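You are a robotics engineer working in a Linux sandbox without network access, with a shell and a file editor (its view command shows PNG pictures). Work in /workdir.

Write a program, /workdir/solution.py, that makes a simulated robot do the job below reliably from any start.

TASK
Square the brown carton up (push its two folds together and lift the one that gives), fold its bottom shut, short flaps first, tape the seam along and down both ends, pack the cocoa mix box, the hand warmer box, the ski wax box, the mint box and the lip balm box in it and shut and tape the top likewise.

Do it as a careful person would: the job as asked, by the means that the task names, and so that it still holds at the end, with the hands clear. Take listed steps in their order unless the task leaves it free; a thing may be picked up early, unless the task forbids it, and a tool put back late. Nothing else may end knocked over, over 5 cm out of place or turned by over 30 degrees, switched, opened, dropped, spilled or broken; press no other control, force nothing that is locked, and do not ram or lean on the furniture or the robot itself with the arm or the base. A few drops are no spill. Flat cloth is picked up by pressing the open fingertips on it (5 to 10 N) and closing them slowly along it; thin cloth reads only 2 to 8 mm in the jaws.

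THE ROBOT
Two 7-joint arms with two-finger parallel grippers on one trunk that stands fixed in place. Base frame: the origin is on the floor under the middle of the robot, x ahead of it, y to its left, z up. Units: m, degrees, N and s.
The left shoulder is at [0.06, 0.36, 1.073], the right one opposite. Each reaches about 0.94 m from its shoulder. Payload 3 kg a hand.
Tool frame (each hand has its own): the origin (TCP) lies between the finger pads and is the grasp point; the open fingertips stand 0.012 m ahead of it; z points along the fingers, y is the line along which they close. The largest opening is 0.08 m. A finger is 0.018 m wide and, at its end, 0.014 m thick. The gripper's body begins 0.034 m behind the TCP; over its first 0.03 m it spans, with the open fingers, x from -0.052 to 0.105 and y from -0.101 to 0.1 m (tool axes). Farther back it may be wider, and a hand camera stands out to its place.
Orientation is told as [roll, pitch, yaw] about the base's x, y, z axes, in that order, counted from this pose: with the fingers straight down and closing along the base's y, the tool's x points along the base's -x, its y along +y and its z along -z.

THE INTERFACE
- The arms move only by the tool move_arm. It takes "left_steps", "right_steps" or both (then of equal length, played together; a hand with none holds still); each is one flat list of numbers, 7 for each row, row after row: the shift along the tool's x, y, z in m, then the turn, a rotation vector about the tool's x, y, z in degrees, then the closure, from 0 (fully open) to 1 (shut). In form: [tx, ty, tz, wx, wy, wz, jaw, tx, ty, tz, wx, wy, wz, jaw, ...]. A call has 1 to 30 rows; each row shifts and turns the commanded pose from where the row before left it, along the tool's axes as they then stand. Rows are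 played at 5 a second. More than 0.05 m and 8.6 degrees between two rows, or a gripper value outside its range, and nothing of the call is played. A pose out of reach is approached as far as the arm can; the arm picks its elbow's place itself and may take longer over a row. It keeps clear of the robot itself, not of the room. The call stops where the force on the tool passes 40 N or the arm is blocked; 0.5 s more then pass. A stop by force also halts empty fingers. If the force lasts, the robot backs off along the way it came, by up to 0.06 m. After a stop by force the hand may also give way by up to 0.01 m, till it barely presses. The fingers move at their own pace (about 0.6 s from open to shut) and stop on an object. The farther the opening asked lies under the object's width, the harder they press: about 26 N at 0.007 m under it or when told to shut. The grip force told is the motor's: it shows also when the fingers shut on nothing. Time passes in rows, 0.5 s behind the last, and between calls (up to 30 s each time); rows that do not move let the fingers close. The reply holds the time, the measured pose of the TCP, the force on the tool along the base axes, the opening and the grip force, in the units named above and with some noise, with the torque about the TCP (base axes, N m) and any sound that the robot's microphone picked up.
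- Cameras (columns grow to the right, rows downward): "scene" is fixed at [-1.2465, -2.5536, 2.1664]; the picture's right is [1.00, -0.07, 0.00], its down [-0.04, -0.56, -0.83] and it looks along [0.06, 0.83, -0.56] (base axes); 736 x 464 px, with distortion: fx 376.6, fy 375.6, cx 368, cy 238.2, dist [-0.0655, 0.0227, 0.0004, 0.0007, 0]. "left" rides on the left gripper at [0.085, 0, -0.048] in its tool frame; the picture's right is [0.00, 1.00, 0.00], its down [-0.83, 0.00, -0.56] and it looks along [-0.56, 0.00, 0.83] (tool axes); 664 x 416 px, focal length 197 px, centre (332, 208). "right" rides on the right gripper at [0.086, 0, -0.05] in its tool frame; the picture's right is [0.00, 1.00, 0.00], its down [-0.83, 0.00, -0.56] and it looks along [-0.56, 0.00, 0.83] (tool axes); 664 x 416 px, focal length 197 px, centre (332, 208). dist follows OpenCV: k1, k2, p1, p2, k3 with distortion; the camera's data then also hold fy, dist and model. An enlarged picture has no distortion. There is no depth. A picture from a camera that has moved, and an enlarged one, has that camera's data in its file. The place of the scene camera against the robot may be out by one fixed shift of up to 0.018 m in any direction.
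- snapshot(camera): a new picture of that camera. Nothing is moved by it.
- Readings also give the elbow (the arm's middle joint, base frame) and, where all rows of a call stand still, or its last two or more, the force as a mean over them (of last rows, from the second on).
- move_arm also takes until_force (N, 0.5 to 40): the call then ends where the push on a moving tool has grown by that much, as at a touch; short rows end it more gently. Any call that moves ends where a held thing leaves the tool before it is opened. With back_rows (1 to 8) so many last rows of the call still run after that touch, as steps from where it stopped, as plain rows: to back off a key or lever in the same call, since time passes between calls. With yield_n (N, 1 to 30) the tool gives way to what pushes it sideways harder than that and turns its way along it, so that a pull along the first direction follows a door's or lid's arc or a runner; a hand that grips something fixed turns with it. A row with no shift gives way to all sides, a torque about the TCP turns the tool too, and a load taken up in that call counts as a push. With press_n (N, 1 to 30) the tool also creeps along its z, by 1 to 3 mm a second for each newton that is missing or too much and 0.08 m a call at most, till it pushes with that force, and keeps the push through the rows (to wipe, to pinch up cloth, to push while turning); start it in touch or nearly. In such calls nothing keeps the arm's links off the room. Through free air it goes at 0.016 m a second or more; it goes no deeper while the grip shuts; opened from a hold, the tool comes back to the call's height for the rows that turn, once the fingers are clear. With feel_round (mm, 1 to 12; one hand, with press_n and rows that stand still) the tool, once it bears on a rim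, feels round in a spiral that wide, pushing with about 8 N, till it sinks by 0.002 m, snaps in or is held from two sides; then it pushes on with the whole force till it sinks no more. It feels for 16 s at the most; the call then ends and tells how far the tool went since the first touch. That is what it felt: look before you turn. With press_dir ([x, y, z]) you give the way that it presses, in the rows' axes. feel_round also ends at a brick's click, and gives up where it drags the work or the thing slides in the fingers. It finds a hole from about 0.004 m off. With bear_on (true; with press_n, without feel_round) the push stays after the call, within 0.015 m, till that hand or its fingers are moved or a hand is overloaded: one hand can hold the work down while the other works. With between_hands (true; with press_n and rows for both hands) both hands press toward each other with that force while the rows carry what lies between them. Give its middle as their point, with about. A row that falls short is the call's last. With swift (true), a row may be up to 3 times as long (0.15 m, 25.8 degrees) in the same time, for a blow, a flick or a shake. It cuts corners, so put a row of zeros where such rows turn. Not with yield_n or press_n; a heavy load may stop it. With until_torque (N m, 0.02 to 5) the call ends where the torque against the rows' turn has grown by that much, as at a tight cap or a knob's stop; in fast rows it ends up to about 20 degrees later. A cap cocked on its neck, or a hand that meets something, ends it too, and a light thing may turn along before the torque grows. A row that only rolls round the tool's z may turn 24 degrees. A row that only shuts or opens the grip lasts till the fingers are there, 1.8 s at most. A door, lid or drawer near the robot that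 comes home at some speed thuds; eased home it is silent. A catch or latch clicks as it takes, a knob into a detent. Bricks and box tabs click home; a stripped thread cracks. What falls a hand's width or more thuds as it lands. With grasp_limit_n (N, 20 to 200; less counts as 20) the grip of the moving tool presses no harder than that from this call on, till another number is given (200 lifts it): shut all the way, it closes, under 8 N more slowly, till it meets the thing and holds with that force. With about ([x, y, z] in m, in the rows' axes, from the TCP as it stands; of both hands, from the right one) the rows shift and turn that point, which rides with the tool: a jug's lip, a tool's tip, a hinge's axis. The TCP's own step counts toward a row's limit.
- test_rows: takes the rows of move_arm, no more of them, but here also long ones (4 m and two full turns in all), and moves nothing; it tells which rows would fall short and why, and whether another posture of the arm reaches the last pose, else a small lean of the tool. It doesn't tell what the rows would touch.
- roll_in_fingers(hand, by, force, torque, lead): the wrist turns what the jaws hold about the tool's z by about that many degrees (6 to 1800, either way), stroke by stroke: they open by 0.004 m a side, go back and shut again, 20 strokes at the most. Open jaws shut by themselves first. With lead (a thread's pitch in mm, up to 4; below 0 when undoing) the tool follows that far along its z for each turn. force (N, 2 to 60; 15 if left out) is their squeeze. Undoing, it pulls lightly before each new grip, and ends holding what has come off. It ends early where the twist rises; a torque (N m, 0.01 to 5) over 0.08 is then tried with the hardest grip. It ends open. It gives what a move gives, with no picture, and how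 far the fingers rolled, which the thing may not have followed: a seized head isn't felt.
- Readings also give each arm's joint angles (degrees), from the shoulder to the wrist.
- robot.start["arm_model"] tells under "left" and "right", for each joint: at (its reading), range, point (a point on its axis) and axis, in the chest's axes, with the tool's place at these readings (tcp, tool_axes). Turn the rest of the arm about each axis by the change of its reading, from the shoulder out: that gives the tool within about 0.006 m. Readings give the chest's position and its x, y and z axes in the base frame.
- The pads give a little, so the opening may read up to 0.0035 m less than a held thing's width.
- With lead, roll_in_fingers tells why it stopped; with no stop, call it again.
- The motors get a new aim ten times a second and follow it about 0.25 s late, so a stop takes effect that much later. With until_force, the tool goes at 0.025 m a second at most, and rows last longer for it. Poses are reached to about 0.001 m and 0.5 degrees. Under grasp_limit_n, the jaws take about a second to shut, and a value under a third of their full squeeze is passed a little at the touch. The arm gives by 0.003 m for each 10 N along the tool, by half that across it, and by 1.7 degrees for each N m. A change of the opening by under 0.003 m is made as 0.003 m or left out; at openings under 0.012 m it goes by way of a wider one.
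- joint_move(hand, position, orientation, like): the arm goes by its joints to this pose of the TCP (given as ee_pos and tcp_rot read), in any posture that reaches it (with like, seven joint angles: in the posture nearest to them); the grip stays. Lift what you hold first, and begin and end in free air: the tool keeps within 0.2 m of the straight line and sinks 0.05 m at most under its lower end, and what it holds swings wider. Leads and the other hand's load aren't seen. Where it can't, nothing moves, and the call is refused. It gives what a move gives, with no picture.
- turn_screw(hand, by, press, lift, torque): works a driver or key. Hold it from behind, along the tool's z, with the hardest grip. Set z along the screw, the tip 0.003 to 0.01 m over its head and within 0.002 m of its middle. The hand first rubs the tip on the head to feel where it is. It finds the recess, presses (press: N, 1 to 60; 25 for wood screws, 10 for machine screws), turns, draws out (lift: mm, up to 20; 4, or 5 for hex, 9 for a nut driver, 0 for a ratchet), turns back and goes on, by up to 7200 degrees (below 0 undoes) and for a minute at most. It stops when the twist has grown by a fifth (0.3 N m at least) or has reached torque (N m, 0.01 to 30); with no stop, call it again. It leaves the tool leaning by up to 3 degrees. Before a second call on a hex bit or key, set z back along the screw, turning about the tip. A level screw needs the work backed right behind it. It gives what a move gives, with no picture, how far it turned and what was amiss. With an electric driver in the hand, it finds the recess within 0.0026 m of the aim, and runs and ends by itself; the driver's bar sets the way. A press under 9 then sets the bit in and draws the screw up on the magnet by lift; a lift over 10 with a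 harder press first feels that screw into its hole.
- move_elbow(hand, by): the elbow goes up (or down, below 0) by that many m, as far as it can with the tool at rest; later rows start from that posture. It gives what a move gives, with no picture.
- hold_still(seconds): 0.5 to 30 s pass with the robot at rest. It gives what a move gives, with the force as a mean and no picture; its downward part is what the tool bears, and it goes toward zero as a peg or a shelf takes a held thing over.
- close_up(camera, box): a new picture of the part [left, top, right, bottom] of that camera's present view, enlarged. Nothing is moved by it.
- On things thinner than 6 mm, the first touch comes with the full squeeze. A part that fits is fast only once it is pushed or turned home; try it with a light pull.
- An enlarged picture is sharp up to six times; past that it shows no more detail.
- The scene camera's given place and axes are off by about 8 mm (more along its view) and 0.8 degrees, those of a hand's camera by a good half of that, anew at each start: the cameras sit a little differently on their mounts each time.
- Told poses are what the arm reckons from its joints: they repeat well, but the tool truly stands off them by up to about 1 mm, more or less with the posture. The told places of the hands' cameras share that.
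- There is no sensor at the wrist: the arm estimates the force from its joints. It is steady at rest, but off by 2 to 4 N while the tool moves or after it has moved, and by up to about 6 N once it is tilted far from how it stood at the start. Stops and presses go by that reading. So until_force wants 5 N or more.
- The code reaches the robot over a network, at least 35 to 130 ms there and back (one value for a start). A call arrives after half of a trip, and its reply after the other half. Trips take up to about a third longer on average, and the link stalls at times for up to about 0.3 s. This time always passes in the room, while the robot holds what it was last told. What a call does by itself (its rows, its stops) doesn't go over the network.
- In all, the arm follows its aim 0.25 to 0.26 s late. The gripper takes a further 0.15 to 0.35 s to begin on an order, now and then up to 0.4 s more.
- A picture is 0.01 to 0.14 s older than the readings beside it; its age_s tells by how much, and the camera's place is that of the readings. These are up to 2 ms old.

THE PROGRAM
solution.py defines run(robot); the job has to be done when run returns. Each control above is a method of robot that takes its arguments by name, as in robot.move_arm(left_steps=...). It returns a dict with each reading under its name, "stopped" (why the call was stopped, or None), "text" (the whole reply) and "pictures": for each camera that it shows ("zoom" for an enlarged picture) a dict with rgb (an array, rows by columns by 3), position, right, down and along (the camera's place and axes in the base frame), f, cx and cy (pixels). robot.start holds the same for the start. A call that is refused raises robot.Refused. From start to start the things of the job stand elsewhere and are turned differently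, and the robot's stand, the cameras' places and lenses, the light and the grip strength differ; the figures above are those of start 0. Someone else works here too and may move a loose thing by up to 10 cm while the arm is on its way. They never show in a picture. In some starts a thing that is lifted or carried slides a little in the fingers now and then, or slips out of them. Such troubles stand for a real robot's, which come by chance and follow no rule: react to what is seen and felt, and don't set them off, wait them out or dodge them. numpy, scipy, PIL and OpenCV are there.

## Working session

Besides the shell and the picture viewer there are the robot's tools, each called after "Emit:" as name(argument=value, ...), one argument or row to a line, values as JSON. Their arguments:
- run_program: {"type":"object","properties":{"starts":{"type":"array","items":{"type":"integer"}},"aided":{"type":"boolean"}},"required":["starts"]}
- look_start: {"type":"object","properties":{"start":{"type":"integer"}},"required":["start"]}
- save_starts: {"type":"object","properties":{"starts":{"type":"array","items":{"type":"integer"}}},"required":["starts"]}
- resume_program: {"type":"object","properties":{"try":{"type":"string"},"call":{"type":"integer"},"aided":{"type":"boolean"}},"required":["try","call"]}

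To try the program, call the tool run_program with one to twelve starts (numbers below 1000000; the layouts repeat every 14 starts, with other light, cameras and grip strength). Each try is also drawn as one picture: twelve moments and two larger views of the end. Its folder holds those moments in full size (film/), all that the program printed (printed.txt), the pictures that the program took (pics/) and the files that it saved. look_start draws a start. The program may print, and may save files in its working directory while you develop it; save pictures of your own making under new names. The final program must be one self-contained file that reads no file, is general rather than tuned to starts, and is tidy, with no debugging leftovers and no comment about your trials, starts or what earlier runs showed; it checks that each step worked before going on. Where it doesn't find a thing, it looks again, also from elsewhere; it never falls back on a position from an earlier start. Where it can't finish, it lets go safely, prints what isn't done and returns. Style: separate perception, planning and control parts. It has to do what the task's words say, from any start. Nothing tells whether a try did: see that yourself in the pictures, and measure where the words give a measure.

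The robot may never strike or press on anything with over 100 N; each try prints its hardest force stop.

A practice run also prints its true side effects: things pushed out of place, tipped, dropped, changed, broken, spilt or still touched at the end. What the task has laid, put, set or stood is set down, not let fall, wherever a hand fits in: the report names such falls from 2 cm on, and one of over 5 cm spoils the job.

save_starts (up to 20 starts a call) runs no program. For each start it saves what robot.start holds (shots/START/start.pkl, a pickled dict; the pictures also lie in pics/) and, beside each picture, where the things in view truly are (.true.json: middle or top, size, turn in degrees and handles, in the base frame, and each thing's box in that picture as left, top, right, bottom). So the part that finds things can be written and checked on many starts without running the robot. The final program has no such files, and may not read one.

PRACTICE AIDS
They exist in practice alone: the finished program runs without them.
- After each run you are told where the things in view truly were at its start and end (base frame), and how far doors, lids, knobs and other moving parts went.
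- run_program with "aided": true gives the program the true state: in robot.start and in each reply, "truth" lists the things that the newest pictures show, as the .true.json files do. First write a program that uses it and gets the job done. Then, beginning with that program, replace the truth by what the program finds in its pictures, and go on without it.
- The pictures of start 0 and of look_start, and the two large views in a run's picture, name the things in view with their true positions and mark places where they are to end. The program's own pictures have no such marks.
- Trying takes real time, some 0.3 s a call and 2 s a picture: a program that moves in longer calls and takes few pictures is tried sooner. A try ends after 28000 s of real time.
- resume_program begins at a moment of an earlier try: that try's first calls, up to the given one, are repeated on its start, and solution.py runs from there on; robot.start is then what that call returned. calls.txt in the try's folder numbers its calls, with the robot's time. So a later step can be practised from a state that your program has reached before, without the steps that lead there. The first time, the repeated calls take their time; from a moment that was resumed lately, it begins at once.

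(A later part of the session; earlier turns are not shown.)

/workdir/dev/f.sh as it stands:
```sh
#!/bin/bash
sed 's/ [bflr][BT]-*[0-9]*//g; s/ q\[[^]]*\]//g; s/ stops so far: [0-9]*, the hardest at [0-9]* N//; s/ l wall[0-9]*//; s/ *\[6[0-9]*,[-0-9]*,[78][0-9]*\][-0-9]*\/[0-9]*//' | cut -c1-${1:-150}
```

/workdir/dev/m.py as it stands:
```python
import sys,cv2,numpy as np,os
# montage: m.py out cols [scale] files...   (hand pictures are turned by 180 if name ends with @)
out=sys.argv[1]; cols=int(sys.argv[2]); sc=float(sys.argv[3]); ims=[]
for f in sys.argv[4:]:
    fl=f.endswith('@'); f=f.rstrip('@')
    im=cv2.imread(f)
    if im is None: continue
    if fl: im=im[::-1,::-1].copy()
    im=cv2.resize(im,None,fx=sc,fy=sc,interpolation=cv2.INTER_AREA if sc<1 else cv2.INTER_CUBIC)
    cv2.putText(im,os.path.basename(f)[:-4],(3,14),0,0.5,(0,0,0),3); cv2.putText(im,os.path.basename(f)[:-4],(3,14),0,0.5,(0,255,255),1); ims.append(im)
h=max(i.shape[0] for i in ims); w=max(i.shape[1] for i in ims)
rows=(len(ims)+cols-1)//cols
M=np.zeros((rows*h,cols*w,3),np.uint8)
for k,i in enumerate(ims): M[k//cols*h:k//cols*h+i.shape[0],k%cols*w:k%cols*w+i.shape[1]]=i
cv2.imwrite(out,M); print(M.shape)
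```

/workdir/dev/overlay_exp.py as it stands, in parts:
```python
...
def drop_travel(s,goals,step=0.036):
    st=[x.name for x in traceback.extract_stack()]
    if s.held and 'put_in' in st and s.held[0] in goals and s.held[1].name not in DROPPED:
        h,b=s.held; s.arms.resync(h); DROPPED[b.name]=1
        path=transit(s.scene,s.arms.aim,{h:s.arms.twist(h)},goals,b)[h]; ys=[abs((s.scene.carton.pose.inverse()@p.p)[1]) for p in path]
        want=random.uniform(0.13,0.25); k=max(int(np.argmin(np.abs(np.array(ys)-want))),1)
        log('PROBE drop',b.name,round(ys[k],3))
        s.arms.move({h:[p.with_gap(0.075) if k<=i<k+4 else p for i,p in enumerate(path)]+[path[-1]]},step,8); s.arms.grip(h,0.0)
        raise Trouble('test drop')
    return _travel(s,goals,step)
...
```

Emit:
run_program(
  starts=[3000,3001,3002,3003,3004,3005,3006,3007],
  aided=true,
)

```text
start 3000: the program ran to its end; ended at 1184 s after 539 calls; force stops 0; side effects: cocoa mix box was let fall 2 cm into its place; ski wax box was let fall 2 cm into its place; picture: runs/091_start3000/film.png
truly, at the start (base frame, m): cocoa mix box middle [0.884, 0.185, 0.758], turned 113.0 degrees; brown carton inside top [0.677, -0.024, 0.818], turned -102.0 degrees; hand warmer box middle [0.758, 0.17, 0.758], turned -166.0 degrees; ski wax box middle [0.665, 0.261, 0.754], turned -163.0 degrees; mint box middle [0.653, -0.345, 0.752], turned 127.0 degrees; lip balm box middle [0.859, -0.377, 0.751], turned 153.0 degrees; brown carton back wall middle [0.69, -0.179, 0.751], turned to 178.0 degrees (shut 90.0, open 0.0); brown carton back bottom flap middle [0.603, -0.161, 0.751], turned to 0.0 degrees (shut 90.0, open 0.0); brown carton back top flap middle [0.777, -0.198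, 0.751], turned to 0.0 degrees (shut 90.0, open 0.0); brown carton front bottom flap middle [0.633, -0.015, 0.742], turned to 0.0 degrees (shut 90.0, open 0.0); brown carton front top flap middle [0.807, -0.051, 0.742], turned to 0.0 degrees (shut 90.0, open 0.0); brown carton left wall middle [0.727, 0.002, 0.748], turned to 2.0 degrees (shut 90.0, open 0.0); brown carton left bottom flap middle [0.644, 0.019, 0.748], turned to 0.0 degrees (shut 90.0, open 0.0); brown carton left top flap middle [0.811, -0.016, 0.748], turned to 0.0 degrees (shut 90.0, open 0.0); red tape gun middle [0.783, -0.534, 0.769], turned -14.0 degrees; leaflet middle [1.021, -0.13, 0.873], turned -92.0 degrees
truly, at the end (base frame, m): brown carton middle [0.681, 0.015, 0.792], turned -15.0 degrees; cocoa mix box middle [0.698, -0.08, 0.765], turned 15.0 degrees; hand warmer box middle [0.7, -0.078, 0.801], turned 12.0 degrees; ski wax box middle [0.618, -0.032, 0.761], turned 11.0 degrees; mint box middle [0.624, -0.034, 0.787], turned 10.0 degrees; lip balm box middle [0.623, -0.034, 0.81], turned -169.0 degrees; brown carton back top flap middle [0.633, -0.17, 0.854], turned to -74.0 degrees (shut 90.0, open 0.0); brown carton front top flap middle [0.69, 0.05, 0.855], turned to -72.3 degrees (shut 90.0, open 0.0); brown carton left top flap middle [0.553, -0.031, 0.877], turned to -0.3 degrees (shut 90.0, open 0.0); brown carton back wall middle [0.643, -0.134, 0.792], turned to 90.6 degrees (shut 90.0, open 0.0); red tape gun middle [0.786, -0.532, 0.769], turned -13.0 degrees; brown carton left wall middle [0.554, -0.031, 0.792], turned to 89.4 degrees (shut 90.0, open 0.0); brown carton right top flap middle [0.77, -0.088, 0.877], turned to 0.0 degrees (shut 90.0, open 0.0)
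truly, parts that move: brown carton back wall turns from 90 (shut) to 0 (open) degrees: 178 at the start, 45 to 178 on the way, 90.6 at the end; brown carton back bottom flap turns from 90 (shut) to 0 (open) degrees: 0 at the start, -120.4 to 90.3 on the way, 90 at the end; brown carton back top flap turns from 90 (shut) to 0 (open) degrees: 0 at the start, -123.5 to 7.3 on the way, -74 at the end; brown carton front bottom flap turns from 90 (shut) to 0 (open) degrees: 0 at the start, -124 to 90.4 on the way, 90 at the end; brown carton front top flap turns from 90 (shut) to 0 (open) degrees: 0 at the start, -123.1 to 7.3 on the way, -72.3 at the end; brown carton left wall turns from 90 (shut) to 0 (open) degrees: 2 at the start, 2 to 135 on the way, 89.4 at the end; brown carton left bottom flap turns from 90 (shut) to 0 (open) degrees: 0 at the start, 0 to 100.6 on the way, 89.7 at the end; brown carton left top flap turns from 90 (shut) to 0 (open) degrees: 0 at the start, -0.3 to 0.1 on the way, -0.3 at the end
Trying to pack the cocoa mix box: test drop.
Trying to pack the hand warmer box: test drop.
Trying to pack the ski wax box: test drop.
Trying to pack the mint box: test drop.
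Trying to pack the mint box: the mint box cannot be lowered into the carton as it is held.
Trying to pack the lip balm box: test drop.

start 3001: the program ran to its end; ended at 1119 s after 490 calls; force stops 0; side effects: none; picture: runs/091_start3001/film.png
truly, at the start (base frame, m): brown carton middle [0.722, -0.046, 0.742], turned -89.0 degrees; cocoa mix box middle [0.803, 0.141, 0.758], turned 126.0 degrees; brown carton inside top [0.678, -0.047, 0.818], turned -89.0 degrees; hand warmer box middle [0.748, 0.326, 0.758], turned 120.0 degrees; ski wax box middle [0.673, 0.177, 0.754], turned -122.0 degrees; mint box middle [0.762, -0.386, 0.752], turned -169.0 degrees; lip balm box middle [0.857, -0.359, 0.751], turned 71.0 degrees; brown carton back bottom flap middle [0.637, -0.198, 0.751], turned to 0.0 degrees (shut 90.0, open 0.0); brown carton back wall middle [0.726, -0.196, 0.751], turned to 178.0 degrees (shut 90.0, open 0.0); brown carton left bottom flap middle [0.637, -0.013, 0.748], turned to 0.0 degrees (shut 90.0, open 0.0); brown carton left wall middle [0.722, -0.011, 0.748], turned to 2.0 degrees (shut 90.0, open 0.0); brown carton front bottom flap middle [0.634, -0.048, 0.742], turned to 0.0 degrees (shut 90.0, open 0.0); brown carton back top flap middle [0.814, -0.194, 0.751], turned to 0.0 degrees (shut 90.0, open 0.0); red tape gun middle [0.712, -0.542, 0.769], turned 4.0 degrees; brown carton left top flap middle [0.807, -0.009, 0.748], turned to 0.0 degrees (shut 90.0, open 0.0); brown carton front top flap middle [0.811, -0.044, 0.742], turned to 0.0 degrees (shut 90.0, open 0.0)
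truly, at the end (base frame, m): brown carton middle [0.682, 0.01, 0.792], turned -17.0 degrees; cocoa mix box middle [0.696, -0.086, 0.765], turned 10.0 degrees; hand warmer box middle [0.695, -0.089, 0.801], turned 10.0 degrees; ski wax box middle [0.62, -0.033, 0.761], turned -167.0 degrees; mint box middle [0.624, -0.038, 0.787], turned 12.0 degrees; lip balm box middle [0.621, -0.038, 0.81], turned 11.0 degrees; brown carton back top flap middle [0.627, -0.172, 0.854], turned to -73.2 degrees (shut 90.0, open 0.0); brown carton front top flap middle [0.692, 0.045, 0.854], turned to -73.9 degrees (shut 90.0, open 0.0); brown carton left top flap middle [0.553, -0.031, 0.877], turned to 0.2 degrees (shut 90.0, open 0.0); red tape gun middle [0.718, -0.543, 0.769], turned 5.0 degrees; brown carton back wall middle [0.638, -0.137, 0.792], turned to 90.1 degrees (shut 90.0, open 0.0); brown carton right top flap middle [0.767, -0.096, 0.877], turned to 0.0 degrees (shut 90.0, open 0.0); brown carton left wall middle [0.553, -0.031, 0.792], turned to 89.9 degrees (shut 90.0, open 0.0)
truly, parts that move: brown carton back bottom flap turns from 90 (shut) to 0 (open) degrees: 0 at the start, -118.8 to 90.3 on the way, 90.1 at the end; brown carton back wall turns from 90 (shut) to 0 (open) degrees: 178 at the start, 45 to 178 on the way, 90.1 at the end; brown carton left bottom flap turns from 90 (shut) to 0 (open) degrees: 0 at the start, 0 to 103.2 on the way, 89.8 at the end; brown carton left wall turns from 90 (shut) to 0 (open) degrees: 2 at the start, 2 to 135 on the way, 89.9 at the end; brown carton front bottom flap turns from 90 (shut) to 0 (open) degrees: 0 at the start, -125.5 to 90.4 on the way, 90.1 at the end; brown carton back top flap turns from 90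 (shut) to 0 (open) degrees: 0 at the start, -122.4 to 2.4 on the way, -73.2 at the end; brown carton left top flap turns from 90 (shut) to 0 (open) degrees: 0 at the start, 0 to 0.2 on the way, 0.2 at the end; brown carton front top flap turns from 90 (shut) to 0 (open) degrees: 0 at the start, -123.4 to 1.8 on the way, -73.9 at the end
Trying to pack the cocoa mix box: test drop.
Trying to pack the cocoa mix box: stopped in row 8 (left hand): the held thing left the tool; the commanded pose is now the measured one.
Trying to pack the hand warmer box: test drop.
Trying to pack the ski wax box: test drop.
Trying to pack the mint box: test drop.
Trying to pack the lip balm box: test drop.

start 3002: the program ran to its end; ended at 1002 s after 432 calls; force stops 1, the hardest at 40 N; side effects: ski wax box was let fall 2 cm into its place; picture: runs/091_start3002/film.png
truly, at the start (base frame, m): cocoa mix box middle [0.863, 0.242, 0.758], turned 4.0 degrees; brown carton inside top [0.669, 0.093, 0.818], turned -106.0 degrees; hand warmer box middle [0.725, 0.287, 0.758], turned 5.0 degrees; ski wax box middle [0.594, 0.288, 0.754], turned 97.0 degrees; mint box middle [0.751, -0.291, 0.752], turned 48.0 degrees; lip balm box middle [0.892, -0.194, 0.751], turned -94.0 degrees; brown carton right wall middle [0.661, -0.098, 0.744], turned to 2.0 degrees (shut 90.0, open 0.0); brown carton left bottom flap middle [0.641, 0.138, 0.748], turned to 0.0 degrees (shut 90.0, open 0.0); brown carton back wall middle [0.67, -0.064, 0.751], turned to 178.0 degrees (shut 90.0, open 0.0); brown carton front bottom flap middle [0.627, 0.105, 0.742], turned to 0.0 degrees (shut 90.0, open 0.0); brown carton back top flap middle [0.756, -0.089, 0.751], turned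 to 0.0 degrees (shut 90.0, open 0.0); brown carton right bottom flap middle [0.579, -0.074, 0.744], turned to -0.0 degrees (shut 90.0, open 0.0); red tape gun middle [0.711, -0.431, 0.769], turned 5.0 degrees; brown carton back bottom flap middle [0.585, -0.039, 0.751], turned to 0.0 degrees (shut 90.0, open 0.0); brown carton left wall middle [0.722, 0.114, 0.748], turned to 2.0 degrees (shut 90.0, open 0.0); brown carton front top flap middle [0.798, 0.055, 0.742], turned to 0.0 degrees (shut 90.0, open 0.0)
truly, at the end (base frame, m): brown carton middle [0.676, 0.007, 0.792], turned -16.0 degrees; cocoa mix box middle [0.691, -0.091, 0.765], turned 10.0 degrees; hand warmer box middle [0.696, -0.09, 0.801], turned -169.0 degrees; ski wax box middle [0.613, -0.037, 0.761], turned -165.0 degrees; mint box middle [0.623, -0.042, 0.787], turned -168.0 degrees; lip balm box middle [0.617, -0.042, 0.81], turned 11.0 degrees; brown carton back top flap middle [0.626, -0.176, 0.855], turned to -74.0 degrees (shut 90.0, open 0.0); brown carton front top flap middle [0.687, 0.042, 0.854], turned to -72.5 degrees (shut 90.0, open 0.0); red tape gun middle [0.715, -0.43, 0.769], turned 6.0 degrees; brown carton left top flap middle [0.549, -0.036, 0.878], turned to 0.1 degrees (shut 90.0, open 0.0); brown carton back wall middle [0.636, -0.141, 0.793], turned to 91.1 degrees (shut 90.0, open 0.0); brown carton right top flap middle [0.763, -0.098, 0.878], turned to 0.0 degrees (shut 90.0, open 0.0); brown carton left wall middle [0.549, -0.036, 0.793], turned to 88.9 degrees (shut 90.0, open 0.0)
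truly, parts that move: brown carton right wall turns from 90 (shut) to 0 (open) degrees: 2 at the start, 2 to 90.4 on the way, 88.9 at the end; brown carton left bottom flap turns from 90 (shut) to 0 (open) degrees: 0 at the start, 0 to 104.1 on the way, 89.7 at the end; brown carton back wall turns from 90 (shut) to 0 (open) degrees: 178 at the start, 45 to 178 on the way, 91.1 at the end; brown carton front bottom flap turns from 90 (shut) to 0 (open) degrees: 0 at the start, -123.8 to 90.4 on the way, 89.7 at the end; brown carton back top flap turns from 90 (shut) to 0 (open) degrees: 0 at the start, -123.7 to 2.7 on the way, -74 at the end; brown carton right bottom flap turns from 90 (shut) to 0 (open) degrees: -0 at the start, -0 to 104 on the way, 89.7 at the end; brown carton back bottom flap turns from 90 (shut) to 0 (open) degrees: 0 at the start, -121.7 to 90.3 on the way, 89.7 at the end; brown carton left wall turns from 90 (shut) to 0 (open) degrees: 2 at the start, 2 to 135 on the way, 88.9 at the end
Trying to pack the cocoa mix box: test drop.
Trying to pack the hand warmer box: test drop.
Trying to pack the ski wax box: test drop.
Trying to pack the ski wax box: the ski wax box cannot be handled where it lies.
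Trying to pack the mint box: test drop.
Trying to pack the lip balm box: test drop.

start 3003: the program ran to its end; ended at 1122 s after 522 calls; force stops 0; side effects: cocoa mix box was let fall 2 cm into its place; ski wax box was let fall 2 cm into its place; picture: runs/091_start3003/film.png
truly, at the start (base frame, m): brown carton middle [0.708, 0.004, 0.742], turned -108.0 degrees; cocoa mix box middle [0.813, 0.282, 0.758], turned -103.0 degrees; brown carton inside top [0.666, 0.018, 0.818], turned -108.0 degrees; hand warmer box middle [0.639, 0.277, 0.758], turned -156.0 degrees; ski wax box middle [0.701, 0.181, 0.754], turned 1.0 degrees; mint box middle [0.604, -0.312, 0.752], turned 21.0 degrees; lip balm box middle [0.898, -0.24, 0.751], turned -64.0 degrees; brown carton back bottom flap middle [0.577, -0.111, 0.751], turned to 0.0 degrees (shut 90.0, open 0.0); brown carton back wall middle [0.661, -0.138, 0.751], turned to 178.0 degrees (shut 90.0, open 0.0); brown carton back top flap middle [0.746, -0.166, 0.751], turned to 0.0 degrees (shut 90.0, open 0.0); brown carton left bottom flap middle [0.638, 0.064, 0.748], turned to 0.0 degrees (shut 90.0, open 0.0); red tape gun middle [0.744, -0.477, 0.769], turned -12.0 degrees; brown carton front bottom flap middle [0.624, 0.032, 0.742], turned to 0.0 degrees (shut 90.0, open 0.0); brown carton left wall middle [0.719, 0.037, 0.748], turned to 2.0 degrees (shut 90.0, open 0.0); brown carton front top flap middle [0.793, -0.024, 0.742], turned to 0.0 degrees (shut 90.0, open 0.0)
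truly, at the end (base frame, m): brown carton middle [0.676, -0.001, 0.792], turned -16.0 degrees; cocoa mix box middle [0.692, -0.099, 0.765], turned -170.0 degrees; hand warmer box middle [0.699, -0.097, 0.801], turned -170.0 degrees; ski wax box middle [0.613, -0.049, 0.761], turned 11.0 degrees; mint box middle [0.624, -0.047, 0.787], turned 11.0 degrees; lip balm box middle [0.618, -0.049, 0.81], turned -169.0 degrees; brown carton back top flap middle [0.623, -0.185, 0.852], turned to -77.0 degrees (shut 90.0, open 0.0); brown carton front top flap middle [0.686, 0.033, 0.856], turned to -70.9 degrees (shut 90.0, open 0.0); brown carton left top flap middle [0.548, -0.044, 0.877], turned to 0.6 degrees (shut 90.0, open 0.0); brown carton back wall middle [0.633, -0.149, 0.792], turned to 90.1 degrees (shut 90.0, open 0.0); red tape gun middle [0.75, -0.484, 0.769], turned -17.0 degrees; brown carton right top flap middle [0.762, -0.106, 0.877], turned to 0.0 degrees (shut 90.0, open 0.0); brown carton left wall middle [0.547, -0.044, 0.792], turned to 89.9 degrees (shut 90.0, open 0.0)
truly, parts that move: brown carton back bottom flap turns from 90 (shut) to 0 (open) degrees: 0 at the start, -127.5 to 90.3 on the way, 90.1 at the end; brown carton back wall turns from 90 (shut) to 0 (open) degrees: 178 at the start, 45 to 178 on the way, 90.1 at the end; brown carton back top flap turns from 90 (shut) to 0 (open) degrees: 0 at the start, -128.5 to 3.2 on the way, -77 at the end; brown carton left bottom flap turns from 90 (shut) to 0 (open) degrees: 0 at the start, 0 to 103 on the way, 89.8 at the end; brown carton front bottom flap turns from 90 (shut) to 0 (open) degrees: 0 at the start, -119.5 to 90.4 on the way, 90.1 at the end; brown carton left wall turns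 from 90 (shut) to 0 (open) degrees: 2 at the start, 2 to 135 on the way, 89.9 at the end; brown carton front top flap turns from 90 (shut) to 0 (open) degrees: 0 at the start, -118.8 to 2.5 on the way, -70.9 at the end; brown carton left top flap turns from 90 (shut) to 0 (open) degrees: 0 at the start, 0 to 0.6 on the way, 0.6 at the end
Trying to pack the cocoa mix box: test drop.
Trying to pack the hand warmer box: test drop.
Trying to pack the ski wax box: test drop.
Trying to pack the mint box: test drop.
Trying to pack the lip balm box: test drop.

start 3004: the program ran to its end; ended at 1265 s after 545 calls; force stops 0; side effects: cocoa mix box was let fall 2 cm into its place; ski wax box was let fall 2 cm into its place; picture: runs/091_start3004/film.png
truly, at the start (base frame, m): brown carton middle [0.75, -0.045, 0.742], turned -90.0 degrees; cocoa mix box middle [0.772, 0.151, 0.758], turned -81.0 degrees; brown carton inside top [0.705, -0.045, 0.818], turned -90.0 degrees; hand warmer box middle [0.749, 0.282, 0.758], turned -86.0 degrees; ski wax box middle [0.61, 0.178, 0.754], turned -111.0 degrees; mint box middle [0.69, -0.38, 0.752], turned 4.0 degrees; lip balm box middle [0.832, -0.359, 0.751], turned 32.0 degrees; brown carton back bottom flap middle [0.661, -0.195, 0.751], turned to 0.0 degrees (shut 90.0, open 0.0); brown carton back wall middle [0.75, -0.195, 0.751], turned to 178.0 degrees (shut 90.0, open 0.0); red tape gun middle [0.743, -0.501, 0.769], turned 2.0 degrees; brown carton back top flap middle [0.839, -0.195, 0.751], turned to 0.0 degrees (shut 90.0, open 0.0); brown carton front bottom flap middle [0.661, -0.045, 0.742], turned to 0.0 degrees (shut 90.0, open 0.0); brown carton left bottom flap middle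 [0.665, -0.01, 0.748], turned to 0.0 degrees (shut 90.0, open 0.0); brown carton left wall middle [0.75, -0.01, 0.748], turned to 2.0 degrees (shut 90.0, open 0.0)
truly, at the end (base frame, m): brown carton middle [0.67, -0.024, 0.792], turned -8.0 degrees; cocoa mix box middle [0.696, -0.115, 0.765], turned 20.0 degrees; hand warmer box middle [0.7, -0.113, 0.801], turned 19.0 degrees; ski wax box middle [0.618, -0.077, 0.761], turned -160.0 degrees; mint box middle [0.62, -0.079, 0.787], turned 20.0 degrees; lip balm box middle [0.617, -0.08, 0.81], turned -161.0 degrees; brown carton back top flap middle [0.644, -0.212, 0.853], turned to -74.2 degrees (shut 90.0, open 0.0); brown carton front top flap middle [0.675, 0.012, 0.854], turned to -72.5 degrees (shut 90.0, open 0.0); brown carton back wall middle [0.649, -0.176, 0.792], turned to 90.0 degrees (shut 90.0, open 0.0); brown carton left top flap middle [0.549, -0.085, 0.877], turned to 0.5 degrees (shut 90.0, open 0.0); red tape gun middle [0.746, -0.499, 0.769], turned 3.0 degrees; brown carton right top flap middle [0.77, -0.115, 0.877], turned to 0.0 degrees (shut 90.0, open 0.0); brown carton left wall middle [0.549, -0.085, 0.792], turned to 90.0 degrees (shut 90.0, open 0.0); brown carton back bottom flap middle [0.654, -0.138, 0.742], turned to 90.1 degrees (shut 90.0, open 0.0)
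truly, parts that move: brown carton back bottom flap turns from 90 (shut) to 0 (open) degrees: 0 at the start, -121.8 to 90.3 on the way, 90.1 at the end; brown carton back wall turns from 90 (shut) to 0 (open) degrees: 178 at the start, 45 to 178 on the way, 90 at the end; brown carton back top flap turns from 90 (shut) to 0 (open) degrees: 0 at the start, -124 to 2.8 on the way, -74.2 at the end; brown carton front bottom flap turns from 90 (shut) to 0 (open) degrees: 0 at the start, -122.8 to 90.5 on the way, 90.1 at the end; brown carton left bottom flap turns from 90 (shut) to 0 (open) degrees: 0 at the start, 0 to 104.5 on the way, 89.8 at the end; brown carton left wall turns from 90 (shut) to 0 (open) degrees: 2 at the start, 2 to 135 on the way, 90 at the end; brown carton left top flap turns from 90 (shut) to 0 (open) degrees: 0 at the start, 0 to 0.5 on the way, 0.5 at the end; brown carton front top flap turns from 90 (shut) to 0 (open) degrees: 0 at the start, -121.3 to 1.7 on the way, -72.5 at the end
Trying to pack the cocoa mix box: test drop.
Trying to pack the hand warmer box: test drop.
Trying to pack the ski wax box: test drop.
Trying to pack the ski wax box: stopped in row 5 (left hand): the held thing left the tool; the commanded pose is now the measured one.
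Trying to pack the mint box: test drop.
Trying to pack the mint box: stopped in row 5 (right hand): the held thing left the tool; the commanded pose is now the measured one.
Trying to pack the mint box: stopped in row 5 (right hand): the held thing left the tool; the commanded pose is now the measured one.
Trying to pack the lip balm box: test drop.

start 3005: the program ran to its end; ended at 1010 s after 470 calls; force stops 0; side effects: ski wax box was let fall 3 cm into its place; picture: runs/091_start3005/film.png
truly, at the start (base frame, m): cocoa mix box middle [0.899, 0.164, 0.758], turned 90.0 degrees; brown carton inside top [0.672, 0.02, 0.818], turned -93.0 degrees; hand warmer box middle [0.608, 0.223, 0.758], turned -82.0 degrees; ski wax box middle [0.784, 0.203, 0.754], turned -53.0 degrees; mint box middle [0.71, -0.298, 0.752], turned 3.0 degrees; lip balm box middle [0.838, -0.31, 0.751], turned 138.0 degrees; brown carton back bottom flap middle [0.62, -0.128, 0.751], turned to 0.0 degrees (shut 90.0, open 0.0); brown carton left bottom flap middle [0.634, 0.057, 0.748], turned to 0.0 degrees (shut 90.0, open 0.0); brown carton front bottom flap middle [0.628, 0.022, 0.742], turned to 0.0 degrees (shut 90.0, open 0.0); brown carton back wall middle [0.709, -0.133, 0.751], turned to 178.0 degrees (shut 90.0, open 0.0); brown carton left wall middle [0.719, 0.052, 0.748], turned to 2.0 degrees (shut 90.0, open 0.0); brown carton back top flap middle [0.797, -0.137, 0.751], turned to 0.0 degrees (shut 90.0, open 0.0); brown carton left top flap middle [0.803, 0.048, 0.748], turned to 0.0 degrees (shut 90.0, open 0.0); brown carton front top flap middle [0.805, 0.012, 0.742], turned to 0.0 degrees (shut 90.0, open 0.0); red tape gun middle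 [0.716, -0.469, 0.769], turned 11.0 degrees
truly, at the end (base frame, m): brown carton middle [0.681, 0.013, 0.792], turned -15.0 degrees; cocoa mix box middle [0.696, -0.082, 0.765], turned -169.0 degrees; hand warmer box middle [0.699, -0.078, 0.801], turned 12.0 degrees; ski wax box middle [0.622, -0.031, 0.761], turned 10.0 degrees; mint box middle [0.617, -0.034, 0.787], turned -169.0 degrees; lip balm box middle [0.624, -0.034, 0.81], turned -168.0 degrees; brown carton back top flap middle [0.632, -0.171, 0.853], turned to -74.3 degrees (shut 90.0, open 0.0); brown carton front top flap middle [0.69, 0.049, 0.854], turned to -73.3 degrees (shut 90.0, open 0.0); red tape gun middle [0.715, -0.469, 0.769], turned 12.0 degrees; brown carton left top flap middle [0.553, -0.033, 0.877], turned to 0.0 degrees (shut 90.0, open 0.0); brown carton back wall middle [0.642, -0.135, 0.792], turned to 90.2 degrees (shut 90.0, open 0.0); brown carton right top flap middle [0.77, -0.09, 0.877], turned to 0.0 degrees (shut 90.0, open 0.0); brown carton left wall middle [0.553, -0.033, 0.792], turned to 89.8 degrees (shut 90.0, open 0.0)
truly, parts that move: brown carton back bottom flap turns from 90 (shut) to 0 (open) degrees: 0 at the start, -125 to 90.3 on the way, 90.2 at the end; brown carton left bottom flap turns from 90 (shut) to 0 (open) degrees: 0 at the start, 0 to 105.5 on the way, 89.8 at the end; brown carton front bottom flap turns from 90 (shut) to 0 (open) degrees: 0 at the start, -120.7 to 90.5 on the way, 90.2 at the end; brown carton back wall turns from 90 (shut) to 0 (open) degrees: 178 at the start, 45 to 178 on the way, 90.2 at the end; brown carton left wall turns from 90 (shut) to 0 (open) degrees: 2 at the start, 2 to 135 on the way, 89.8 at the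 end; brown carton back top flap turns from 90 (shut) to 0 (open) degrees: 0 at the start, -124.2 to 3.4 on the way, -74.3 at the end; brown carton left top flap turns from 90 (shut) to 0 (open) degrees: 0 at the start, 0 to 0 on the way, 0 at the end; brown carton front top flap turns from 90 (shut) to 0 (open) degrees: 0 at the start, -122.6 to 1.1 on the way, -73.3 at the end
Trying to pack the cocoa mix box: test drop.
Trying to pack the hand warmer box: test drop.
Trying to pack the ski wax box: test drop.
Trying to pack the mint box: test drop.
Trying to pack the lip balm box: test drop.

start 3006: the program ran to its end; ended at 976 s after 434 calls; force stops 1, the hardest at 40 N; side effects: ski wax box was let fall 2 cm into its place; picture: runs/091_start3006/film.png
truly, at the start (base frame, m): brown carton middle [0.675, -0.023, 0.742], turned -92.0 degrees; cocoa mix box middle [0.814, 0.254, 0.758], turned 174.0 degrees; brown carton inside top [0.631, -0.021, 0.818], turned -92.0 degrees; hand warmer box middle [0.706, 0.267, 0.758], turned -96.0 degrees; ski wax box middle [0.68, 0.14, 0.754], turned -4.0 degrees; mint box middle [0.592, -0.378, 0.752], turned 150.0 degrees; lip balm box middle [0.851, -0.339, 0.751], turned -61.0 degrees; brown carton back bottom flap middle [0.581, -0.169, 0.751], turned to 0.0 degrees (shut 90.0, open 0.0); brown carton left bottom flap middle [0.591, 0.016, 0.748], turned to 0.0 degrees (shut 90.0, open 0.0); brown carton back wall middle [0.67, -0.172, 0.751], turned to 178.0 degrees (shut 90.0, open 0.0); brown carton front bottom flap middle [0.586, -0.019, 0.742], turned to 0.0 degrees (shut 90.0, open 0.0); brown carton left wall middle [0.676, 0.013, 0.748], turned to 2.0 degrees (shut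 90.0, open 0.0); brown carton back top flap middle [0.759, -0.175, 0.751], turned to 0.0 degrees (shut 90.0, open 0.0); red tape gun middle [0.744, -0.501, 0.769], turned 2.0 degrees; brown carton left top flap middle [0.761, 0.01, 0.748], turned to 0.0 degrees (shut 90.0, open 0.0); brown carton front top flap middle [0.764, -0.026, 0.742], turned to 0.0 degrees (shut 90.0, open 0.0)
truly, at the end (base frame, m): brown carton middle [0.677, 0.004, 0.792], turned -16.0 degrees; cocoa mix box middle [0.687, -0.091, 0.765], turned -168.0 degrees; hand warmer box middle [0.695, -0.09, 0.801], turned -169.0 degrees; ski wax box middle [0.616, -0.045, 0.761], turned -167.0 degrees; mint box middle [0.622, -0.043, 0.787], turned 11.0 degrees; lip balm box middle [0.618, -0.045, 0.81], turned 11.0 degrees; brown carton back top flap middle [0.625, -0.179, 0.854], turned to -72.7 degrees (shut 90.0, open 0.0); brown carton front top flap middle [0.687, 0.039, 0.854], turned to -73.7 degrees (shut 90.0, open 0.0); brown carton left top flap middle [0.548, -0.04, 0.877], turned to 0.1 degrees (shut 90.0, open 0.0); red tape gun middle [0.749, -0.5, 0.769], turned 2.0 degrees; brown carton back wall middle [0.635, -0.144, 0.792], turned to 90.1 degrees (shut 90.0, open 0.0); brown carton right top flap middle [0.764, -0.1, 0.877], turned to 0.1 degrees (shut 90.0, open 0.0); brown carton left wall middle [0.548, -0.04, 0.792], turned to 89.9 degrees (shut 90.0, open 0.0)
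truly, parts that move: brown carton back bottom flap turns from 90 (shut) to 0 (open) degrees: 0 at the start, -126.7 to 90.3 on the way, 90.1 at the end; brown carton left bottom flap turns from 90 (shut) to 0 (open) degrees: 0 at the start, 0 to 103.3 on the way, 89.8 at the end; brown carton back wall turns from 90 (shut) to 0 (open) degrees: 178 at the start, 45 to 178 on the way, 90.1 at the end; brown carton front bottom flap turns from 90 (shut) to 0 (open) degrees: 0 at the start, -118.8 to 90.3 on the way, 90.1 at the end; brown carton left wall turns from 90 (shut) to 0 (open) degrees: 2 at the start, 2 to 135 on the way, 89.9 at the end; brown carton back top flap turns from 90 (shut) to 0 (open) degrees: 0 at the start, -121.7 to 4.2 on the way, -72.7 at the end; brown carton left top flap turns from 90 (shut) to 0 (open) degrees: 0 at the start, 0 to 0.1 on the way, 0.1 at the end; brown carton front top flap turns from 90 (shut) to 0 (open) degrees: 0 at the start, -123.1 to 1 on the way, -73.7 at the end
Trying to tape the bottom: stopped in row 13 (right hand): the force on the tool passed its limit at 40 N (the readings are from after the stop); the commanded pose is now the measured one.
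Trying to pack the cocoa mix box: test drop.
Trying to pack the hand warmer box: test drop.
Trying to pack the ski wax box: test drop.
Trying to pack the mint box: test drop.
Trying to pack the lip balm box: test drop.

start 3007: the program ran to its end; ended at 1016 s after 445 calls; force stops 0; side effects: none; picture: runs/091_start3007/film.png
truly, at the start (base frame, m): cocoa mix box middle [0.89, 0.333, 0.758], turned 73.0 degrees; brown carton inside top [0.692, 0.081, 0.818], turned -106.0 degrees; hand warmer box middle [0.629, 0.368, 0.758], turned 169.0 degrees; ski wax box middle [0.637, 0.256, 0.754], turned -30.0 degrees; mint box middle [0.682, -0.296, 0.752], turned 27.0 degrees; lip balm box middle [0.855, -0.244, 0.751], turned -109.0 degrees; brown carton right bottom flap middle [0.603, -0.086, 0.744], turned to -0.0 degrees (shut 90.0, open 0.0); brown carton back bottom flap middle [0.608, -0.051, 0.751], turned to 0.0 degrees (shut 90.0, open 0.0); brown carton left bottom flap middle [0.663, 0.126, 0.748], turned to 0.0 degrees (shut 90.0, open 0.0); brown carton back wall middle [0.694, -0.076, 0.751], turned to 178.0 degrees (shut 90.0, open 0.0); brown carton front bottom flap middle [0.65, 0.093, 0.742], turned to 0.0 degrees (shut 90.0, open 0.0); brown carton back top flap middle [0.779, -0.1, 0.751], turned to 0.0 degrees (shut 90.0, open 0.0); red tape gun middle [0.713, -0.423, 0.769], turned -2.0 degrees; brown carton left wall middle [0.745, 0.102, 0.748], turned to 2.0 degrees (shut 90.0, open 0.0)
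truly, at the end (base frame, m): brown carton middle [0.68, 0.013, 0.792], turned -15.0 degrees; cocoa mix box middle [0.695, -0.086, 0.765], turned -167.0 degrees; hand warmer box middle [0.698, -0.081, 0.801], turned -168.0 degrees; ski wax box middle [0.616, -0.037, 0.761], turned -167.0 degrees; mint box middle [0.627, -0.036, 0.787], turned 12.0 degrees; lip balm box middle [0.617, -0.039, 0.81], turned 12.0 degrees; brown carton back top flap middle [0.632, -0.172, 0.854], turned to -73.9 degrees (shut 90.0, open 0.0); brown carton front top flap middle [0.69, 0.048, 0.855], turned to -71.8 degrees (shut 90.0, open 0.0); red tape gun middle [0.719, -0.423, 0.769], turned -2.0 degrees; brown carton left top flap middle [0.553, -0.034, 0.877], turned to 0.6 degrees (shut 90.0, open 0.0); brown carton back wall middle [0.641, -0.136, 0.792], turned to 90.1 degrees (shut 90.0, open 0.0); brown carton right top flap middle [0.769, -0.09, 0.877], turned to 0.0 degrees (shut 90.0, open 0.0); brown carton left wall middle [0.553, -0.034, 0.792], turned to 89.9 degrees (shut 90.0, open 0.0)
truly, parts that move: brown carton right bottom flap turns from 90 (shut) to 0 (open) degrees: -0 at the start, -0 to 103.5 on the way, 89.8 at the end; brown carton back bottom flap turns from 90 (shut) to 0 (open) degrees: 0 at the start, -123 to 90.3 on the way, 90.1 at the end; brown carton left bottom flap turns from 90 (shut) to 0 (open) degrees: 0 at the start, 0 to 101.6 on the way, 89.8 at the end; brown carton back wall turns from 90 (shut) to 0 (open) degrees: 178 at the start, 45 to 178 on the way, 90.1 at the end; brown carton front bottom flap turns from 90 (shut) to 0 (open) degrees: 0 at the start, -123.3 to 90.5 on the way, 90.1 at the end; brown carton back top flap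 turns from 90 (shut) to 0 (open) degrees: 0 at the start, -123.5 to 2.7 on the way, -73.9 at the end; brown carton left wall turns from 90 (shut) to 0 (open) degrees: 2 at the start, 2 to 135 on the way, 89.9 at the end; brown carton left top flap turns from 90 (shut) to 0 (open) degrees: 0 at the start, 0 to 0.6 on the way, 0.6 at the end
Trying to pack the cocoa mix box: test drop.
Trying to pack the hand warmer box: test drop.
Trying to pack the ski wax box: test drop.
Trying to pack the mint box: test drop.
Trying to pack the lip balm box: test drop.
```

```bash
cd /workdir; grep -B9 -A3 "passed its limit" runs/091_start3006/log.txt | head -16 | dev/f.sh 200; echo; grep -B22 -A8 "passed its limit" runs/091_start3002/log.txt | head -40 | dev/f.sh 200
```

```text
  117 t282.5 approach_carton>approach l[587,-40,1032]F[0,0,0]w80.0
  118 t287.3 tape>lay_strip l[588,-40,932]F[-1,-1,17]w54.2
  119 t289.1 drop_travel>travel r[568,-280,1089]F[0,1,-1]w80.0
   see carton [120, 121]: standing[660,-60,740] yaw-16.0 skew-0.3 [90,90,90,90,0,0,0,0] ag0.91  
  122 t292.9 drop_travel>travel r[706,-520,842]F[0,-1,-1]w48.0
   see gun [123]: tape gun[888,-545,769] yaw2.0 tilt0 ag0.81  
  124 t293.9 take_gun>approach r[707,-519,842]F[-1,1,0]w48.0
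  125 t297.3 lay_strip>take_gun r[707,-518,766]F[-1,1,0]w27.9
  126 t299.3 lay_strip>take_gun r[720,-518,768]F[-1,0,0]w27.9
  127 t302.4 lay_strip>take_gun r[720,-518,759]F[0,0,3]w27.9 stopped in row 13 (right hand): the force on the tool passed its limit at 40 N (the readings are from after the stop); the commanded pose i
TROUBLE tape the bottom stopped in row 13 (right hand): the force on the tool passed its limit at 40 N (the readings are from after the stop); the commanded pose is now the measured one
== recover (call 127)
  128 t303.8 recover>draw_off r[720,-518,777]F[1,0,0]w27.9
  129 t306.4 recover>draw_off r[719,-519,978]F[1,-1,0]w27.9

  116 t281.3 attempt>fold_long r[637,-163,979]F[-1,-2,-2]w0.0
  117 t285.3 attempt>fold_long r[653,-99,934]F[0,-3,13]w0.0
  118 t296.1 fold_long>wait
  119 t297.7 attempt>fold_long l[685,24,989]F[1,1,-1]w0.0 r[644,-138,989]F[0,-1,0]w0.0
  120 t300.5 drop_travel>travel l[617,121,1090]F[0,0,-2]w80.0 r[572,-215,1090]F[1,-1,-1]w80.0
   see carton [121, 122]: standing[658,-57,739] yaw-15.1 skew-1.6 [40,41,86,87,0,0,0,0] ag0.90  
== tape the bottom (call 122, t 300.5)
  123 t303.7 drop_travel>travel r[560,-401,1079]F[-1,1,-1]w80.0
  124 t306.1 drop_travel>travel l[586,-37,1033]F[-1,0,0]w80.0
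   see there [125]: True  
  126 t307.2 approach_carton>approach l[586,-37,1033]F[-1,0,0]w80.0
  127 t312.0 tape>lay_strip l[586,-38,933]F[0,0,15]w54.2
  128 t313.8 drop_travel>travel r[567,-276,1089]F[0,-1,-1]w80.0
   see carton [129, 130]: standing[658,-57,739] yaw-14.8 skew-1.6 [89,89,90,83,0,0,0,0] ag0.98  
  131 t317.4 drop_travel>travel r[676,-454,842]F[0,0,-1]w48.0
   see gun [132]: tape gun[859,-467,768] yaw5.5 tilt0 ag0.80  
  133 t318.5 take_gun>approach r[678,-453,843]F[0,-1,0]w48.0
  134 t321.7 lay_strip>take_gun r[677,-453,768]F[1,0,0]w27.7
  135 t323.7 lay_strip>take_gun r[690,-452,768]F[0,0,0]w27.7
  136 t326.9 lay_strip>take_gun r[691,-452,758]F[-2,-1,6]w27.6
  137 t327.7 lay_strip>take_gun r[691,-452,758]F[1,0,4]w27.7
  138 t328.9 take_hold>grip r[691,-452,758]F[-2,0,6]w22.1
  139 t330.0 is_holding>wait stopped (right hand): the force on the tool passed its limit at 40 N (the readings are from after the stop); the commanded pose is now the measured on
  140 t331.6 take_gun>take_hold r[690,-452,807]F[2,0,-6]w22.0
  141 t332.4 tape>lay_strip l[586,-39,936]F[1,2,7]w55.0
  142 t335.6 drop_travel>travel r[672,-207,1071]F[0,0,-5]w22.0
  143 t338.2 tape_far_wall>guide r[844,-95,1126]F[0,-2,-5]w22.0
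   see held [144]: tape gun[792,-100,960] yaw-169.3 tilt87 ag0.88 moved[-1,-2,8][0,-3,-1]  
  145 t341.2 tape_far_wall>guide r[864,-103,1027]F[0,-2,-4]w22.0
  146 t342.6 press_roller>press r[862,-103,1028]F[0,-2,-4]w22.0
  147 t344.0 press_roller>press r[860,-102,1028]F[0,-1,-5]w22.0
```

```bash
cd /workdir; for s in 0 1 2 3 4 5 6 7; do echo "## $s"; sed -n '/== pack/,$p' runs/091_start300$s/log.txt | grep -oE "PROBE drop [a-z]*|TROUBLE|shift>drag|shift>push_over|raise_flaps l|lay_box_down>let_go|let_go>grip|centre>carry|NOTFOUND|OFF[^ ]*|see box.*MOVED 0.(0[3-9]|[1-9])" | sed 's/see box.* box\(\[[^ ]*\]\).*\(tilt[0-9]*\).*/\1\2/; s/PROBE drop /\n/; s/TROUBLE/T/; s/shift>//; s/let_go>grip/put/' | uniq | tr '\n' ' ' | cut -c1-900; echo; done
```

```text
## 0
 cocoa T [757,247,758]tilt0 OFF[-2,3,0]-6 put lay_box_down>let_go  hand T [717,178,790]tilt90 OFF[-2,0,0]-79 [913,488,790]tilt90 OFF[194,310,0]-79 NOTFOUND [718,178,790]tilt90 OFF[-1,0,0]-79 put lay_box_down>let_go push_over [763,295,758]tilt0 put  ski T [581,288,754]tilt0 put lay_box_down>let_go put OFF[-5,-2,0]0  mint T NOTFOUND [694,-162,752]tilt0 OFF[48,-5,-117]0 raise_flaps l [665,-130,752]tilt0 drag put lay_box_down>let_go centre>carry T put lay_box_down>let_go OFF[-2,-1,4]-0 put  lip T [765,-235,751]tilt0 put 

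## 1
 cocoa T OFF[2,0,0]-5 T [802,114,758]tilt0 put lay_box_down>let_go put  hand T [720,107,758]tilt0 OFF[2,0,0]-5 drag put  ski T [624,119,754]tilt0 drag OFF[-2,1,4]-0 put lay_box_down>let_go put OFF[-4,-2,0]-0  mint T [675,-307,752]tilt0 OFF[-1,1,0]6 put  lip T [818,-333,751]tilt0 OFF[1,1,0]-6 put 

## 2
 cocoa T [852,166,757]tilt0 put  hand T [713,143,757]tilt0 put  ski T [666,192,753]tilt0 T put  mint T put  lip T [583,-268,750]tilt0 drag put 

## 3
 cocoa T [719,122,757]tilt0 OFF[6,-3,-9]2 OFF[0,3,-1]-4 OFF[1,-1,-2]90 put lay_box_down>let_go push_over [848,178,757]tilt0 put lay_box_down>let_go put  hand T [663,258,764]tilt14 OFF[6,-1,-10]2 put lay_box_down>let_go put  ski T [662,140,753]tilt0 put lay_box_down>let_go put  mint T [629,-306,751]tilt0 drag put lay_box_down>let_go put  lip T put 

## 4
 cocoa T [698,205,758]tilt0 put lay_box_down>let_go put  hand T [740,110,790]tilt90 OFF[-2,-1,0]-79 OFF[0,0,0]-79 put lay_box_down>let_go OFF[0,0,0]60 OFF[1,2,0]60 push_over [742,222,758]tilt0 put  ski T [656,135,763]tilt90 push_over NOTFOUND [643,91,754]tilt0 drag put lay_box_down>let_go T put  mint T [638,-343,752]tilt0 put lay_box_down>let_go T put  lip T [598,-276,751]tilt0 drag put 

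## 5
 cocoa T [772,161,758]tilt0 put  hand T [627,161,758]tilt0 put  ski T [658,154,754]tilt0 drag put lay_box_down>let_go put  mint T [659,-288,752]tilt0 drag put lay_box_down>let_go put  lip T [815,-288,751]tilt0 put 

## 6
 cocoa T [762,216,758]tilt0 put  hand T [750,161,758]tilt0 put  ski T [607,115,754]tilt0 drag put  mint T [607,-231,752]tilt0 drag put  lip T [781,-249,750]tilt0 put 

## 7
 cocoa T [736,110,758]tilt0 drag put lay_box_down>let_go put  hand T [667,172,758]tilt0 drag OFF[3,1,5]-0 put lay_box_down>let_go put  ski T [669,220,754]tilt0 put OFF[-4,-1,0]1  mint T [573,-289,752]tilt0 put  lip T OFF[3,1,0]-4 put 
```

```bash
cd /workdir; grep -h "passed its limit" runs/0[6-9]*/log.txt | grep -v TROUBLE | sed 's/^ *[0-9]* t[0-9.]* //' | awk '{w=$1; for(i=1;i<=NF;i++) if($i=="limit") print w,$(i+2)}' | sort | uniq -c | sort -k2,2 | head -40; grep -c "take_gun>take_hold" runs/0[6-9]*/log.txt | awk -F: '{s+=$2} END{print s}'; sed -n '/PROBE drop mint/,/PROBE drop lip/p' runs/091_start3000/log.txt | grep "see\|TROUBLE\|raise_fl\|drag" | dev/f.sh 170 | head -50
```

```text
      1 PROBE 40
      1 approach>travel 42
      1 attempt>exp_drop 40
      1 attempt>square 44
      1 attempt>square 55
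      1 attempt>square 57
      1 attempt>square 62
      3 attempt>square 51
      1 drag_gun>drag 40
      1 get>take_gun 40
      2 is_holding>wait 40
      1 lay_strip>take_gun 40
      2 let_go>grip 40
      1 pack 42
      1 pack 44
      3 ready_gun>drag 40
      2 return_gun>take_gun 40
      1 shift>take_box 40
      1 survey>feel_table 40
      3 take_gun>grip 40
      1 take_hold>grip 62
      5 take_hold>grip 40
      1 tape>take_gun 40
228
TROUBLE pack the mint box test drop
   see carton [393, 394]: standing[669,-9,740] yaw-7.1 skew0.3 [-74,-81,1,-2,90,90,90,90] ag0.91  
   see gun [396, 397]: tape gun[912,-612,769] yaw-13.3 tilt0 ag0.90  
   see box [396, 397]: None  NOTFOUND mint box
   see box [399, 400]: mint box[694,-162,752] yaw10.4 tilt0 ag0.89 MOVED 0.215 170 OFF[48,-5,-117]0 fl0  
   see box [396, 397]: lip balm box[859,-375,751] yaw152.4 tilt0 ag0.98  
   see there [402, 403]: True  
  405 t877.3 ready_box>raise_flaps l[681,80,903]F[0,2,-1]w59.3 r[658,-100,902]F[5,-1,1]w58.9
  406 t881.5 ready_box>raise_flaps l[686,124,921]F[-2,1,1]w59.3 r[653,-142,921]F[5,3,1]w58.9
   see carton [408, 409]: standing[668,-9,740] yaw-6.9 skew0.4 [7,8,1,2,90,90,90,90] ag0.93  
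   see box [412]: mint box[665,-130,752] yaw19.2 tilt0 ag0.97 MOVED 0.043 9  
   see box [414]: mint box[664,-131,752] yaw22.7 tilt0 ag0.97  
  416 t923.8 shift>drag r[664,-128,787]F[2,2,2]w44.1
  417 t927.0 shift>drag r[665,-128,779]F[3,2,3]w44.1 stopped in row 10 (right hand): the force on the tool changed by as much as was asked; the commanded pose now lies on
  418 t928.8 shift>drag r[665,-129,779]F[1,0,12]w44.1
  419 t931.2 shift>drag r[636,-133,779]F[6,2,6]w43.7
  420 t933.0 shift>drag r[634,-133,866]F[3,2,0]w44.1
   see box [421]: mint box[637,-134,752] yaw23.1 tilt0 ag0.97  
   see box [423]: mint box[637,-135,752] yaw23.7 tilt0 ag0.97  
   see held [430]: mint box[620,-244,781] yaw58.9 tilt17 ag0.97 moved[7,-1,-11][-2,17,-1]  
   see box [434]: mint box[615,-251,752] yaw59.1 tilt1 ag0.97 MOVED 0.022 1  
   see there [436, 437]: False  
   see carton [439, 440]: standing[667,0,740] yaw-9.2 skew0.6 [8,7,0,2,90,90,90,90] ag0.93 MOVED 0.010 2  
   see carton [450, 451]: standing[660,-59,740] yaw-14.9 skew-0.1 [7,7,0,2,90,90,90,90] ag0.99  
   see there [453, 454]: True  
   see carton [461, 462]: standing[661,-59,740] yaw-14.7 skew-0.2 [-73,-74,1,-1,90,90,90,90] ag0.98  
   see box [465]: mint box[614,-251,752] yaw58.9 tilt0 ag0.97  
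   see held [473]: mint box[616,-39,949] yaw-160.9 tilt15 ag0.69 moved[0,3,1][1,-1,7]  
   see there [473]: True  
TROUBLE pack the mint box the mint box cannot be lowered into the carton as it is held
   see held [478]: mint box[616,-274,790] yaw59.7 tilt2 ag0.95 moved[0,0,-2][-1,2,-1]  
   see box [482]: mint box[618,-275,752] yaw54.4 tilt0 ag0.97  
   see carton [484, 485]: standing[661,-59,740] yaw-14.7 skew0.0 [-73,-73,0,-1,90,90,90,90] ag0.97  
   see gun [487, 488]: tape gun[912,-612,769] yaw-13.4 tilt0 ag0.91  
   see box [487, 488]: mint box[619,-275,752] yaw54.5 tilt0 ag0.97  
   see box [487, 488]: lip balm box[860,-375,751] yaw153.0 tilt0 ag0.98  
   see box [490]: mint box[617,-276,752] yaw54.4 tilt0 ag0.97  
   see held [497]: mint box[613,-36,951] yaw-166.8 tilt7 ag0.59 moved[2,0,4][1,-8,1] OFF[-2,-1,4]-0 fl0  
   see there [497]: True  
   see box [503]: mint box[624,-34,787] yaw-171.2 tilt0 ag0.97  
   see box [505]: lip balm box[859,-377,751] yaw152.2 tilt0 ag0.97  
```

```bash
cd /workdir; d=runs/091_start3000; python3 dev/m.py v/a.png 3 0.8 $d/s394.png@ $d/s397.png@ $d/s399.png@ $d/s400.png@ $d/s403.png@ $d/s409.png@; sed -n '/== spread the long top/,/PROBE drop lip/p' $d/log.txt | sed 's/ q\[[^]]*\]//g' | awk '{k=$NF; if(k ~ /^\[[0-9]*,[-0-9]*,[0-9]*\][-0-9]*\/[0-9]*$/ && k!=last){print; last=k}}' | cut -c1-150 | head -40
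```

```text
(666, 1593, 3)
  208 t479.5 drop_travel>travel l[689,51,964]F[-3,1,1]w80.0 r[628,-169,965]F[2,2,1]w80.0  [679,15,792]-15/90
  212 t487.5 attempt>spread l[704,101,853]F[-4,2,6]w79.6 r[615,-218,853]F[-1,-2,9]w79.6 bT-95 fT-94 [679,17,792]-15/90
  215 t501.2 attempt>spread l[701,95,954]F[0,-3,0]w80.0 r[616,-212,954]F[1,-1,0]w80.0 bT-73 fT-74 [678,17,792]-15/90
  227 t525.2 approach>drop_travel l[705,-74,958]F[-2,-1,0]w39.4 bT-73 fT-73 [681,74,792]-10/90
  250 t561.9 let_go>grip l[718,-13,820]F[-1,0,0]w60.1 bT-73 fT-73 [682,74,792]-10/90
  337 t741.5 approach>drop_travel l[633,30,988]F[2,1,0]w8.6 bT-72 fT-74 [680,70,792]-8/90
  365 t793.4 put_in>take_box l[591,267,764]F[-1,0,0]w67.1 fT-95 [679,68,792]-8/90
  366 t795.5 take_hold>grip l[591,266,764]F[-1,0,1]w44.5 fT-93 [679,67,792]-7/90
  405 t877.3 ready_box>raise_flaps l[681,80,903]F[0,2,-1]w59.3 r[658,-100,902]F[5,-1,1]w58.9 fT2 [678,67,792]-7/90
  426 t953.6 take_hold>grip r[615,-145,761]F[2,-2,1]w49.5 bT7 fT7 [679,69,792]-7/90
  428 t956.6 take_box>take_hold r[614,-145,811]F[1,1,-2]w45.6 bT7 fT7 [680,75,792]-9/90
  444 t993.6 centre>carry l[684,92,822]F[-1,11,1]w58.9 r[653,-90,823]F[1,-12,3]w59.7 bT7 fT7 [682,77,792]-9/90
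  445 t996.5 centre>carry l[685,31,828]F[2,10,-2]w58.9 r[637,-148,828]F[1,-9,-2]w58.9 bT7 fT7 [681,16,798]-15/90
  446 t997.3 centre>carry l[686,31,822]F[2,12,0]w58.9 r[637,-148,823]F[-1,-10,2]w59.3 bT7 fT7 [682,16,793]-15/90
  447 t999.5 centre>carry l[690,51,822]F[-3,0,-1]w58.9 r[630,-169,824]F[6,4,0]w58.9 bT7 fT7 [681,15,792]-15/90
```

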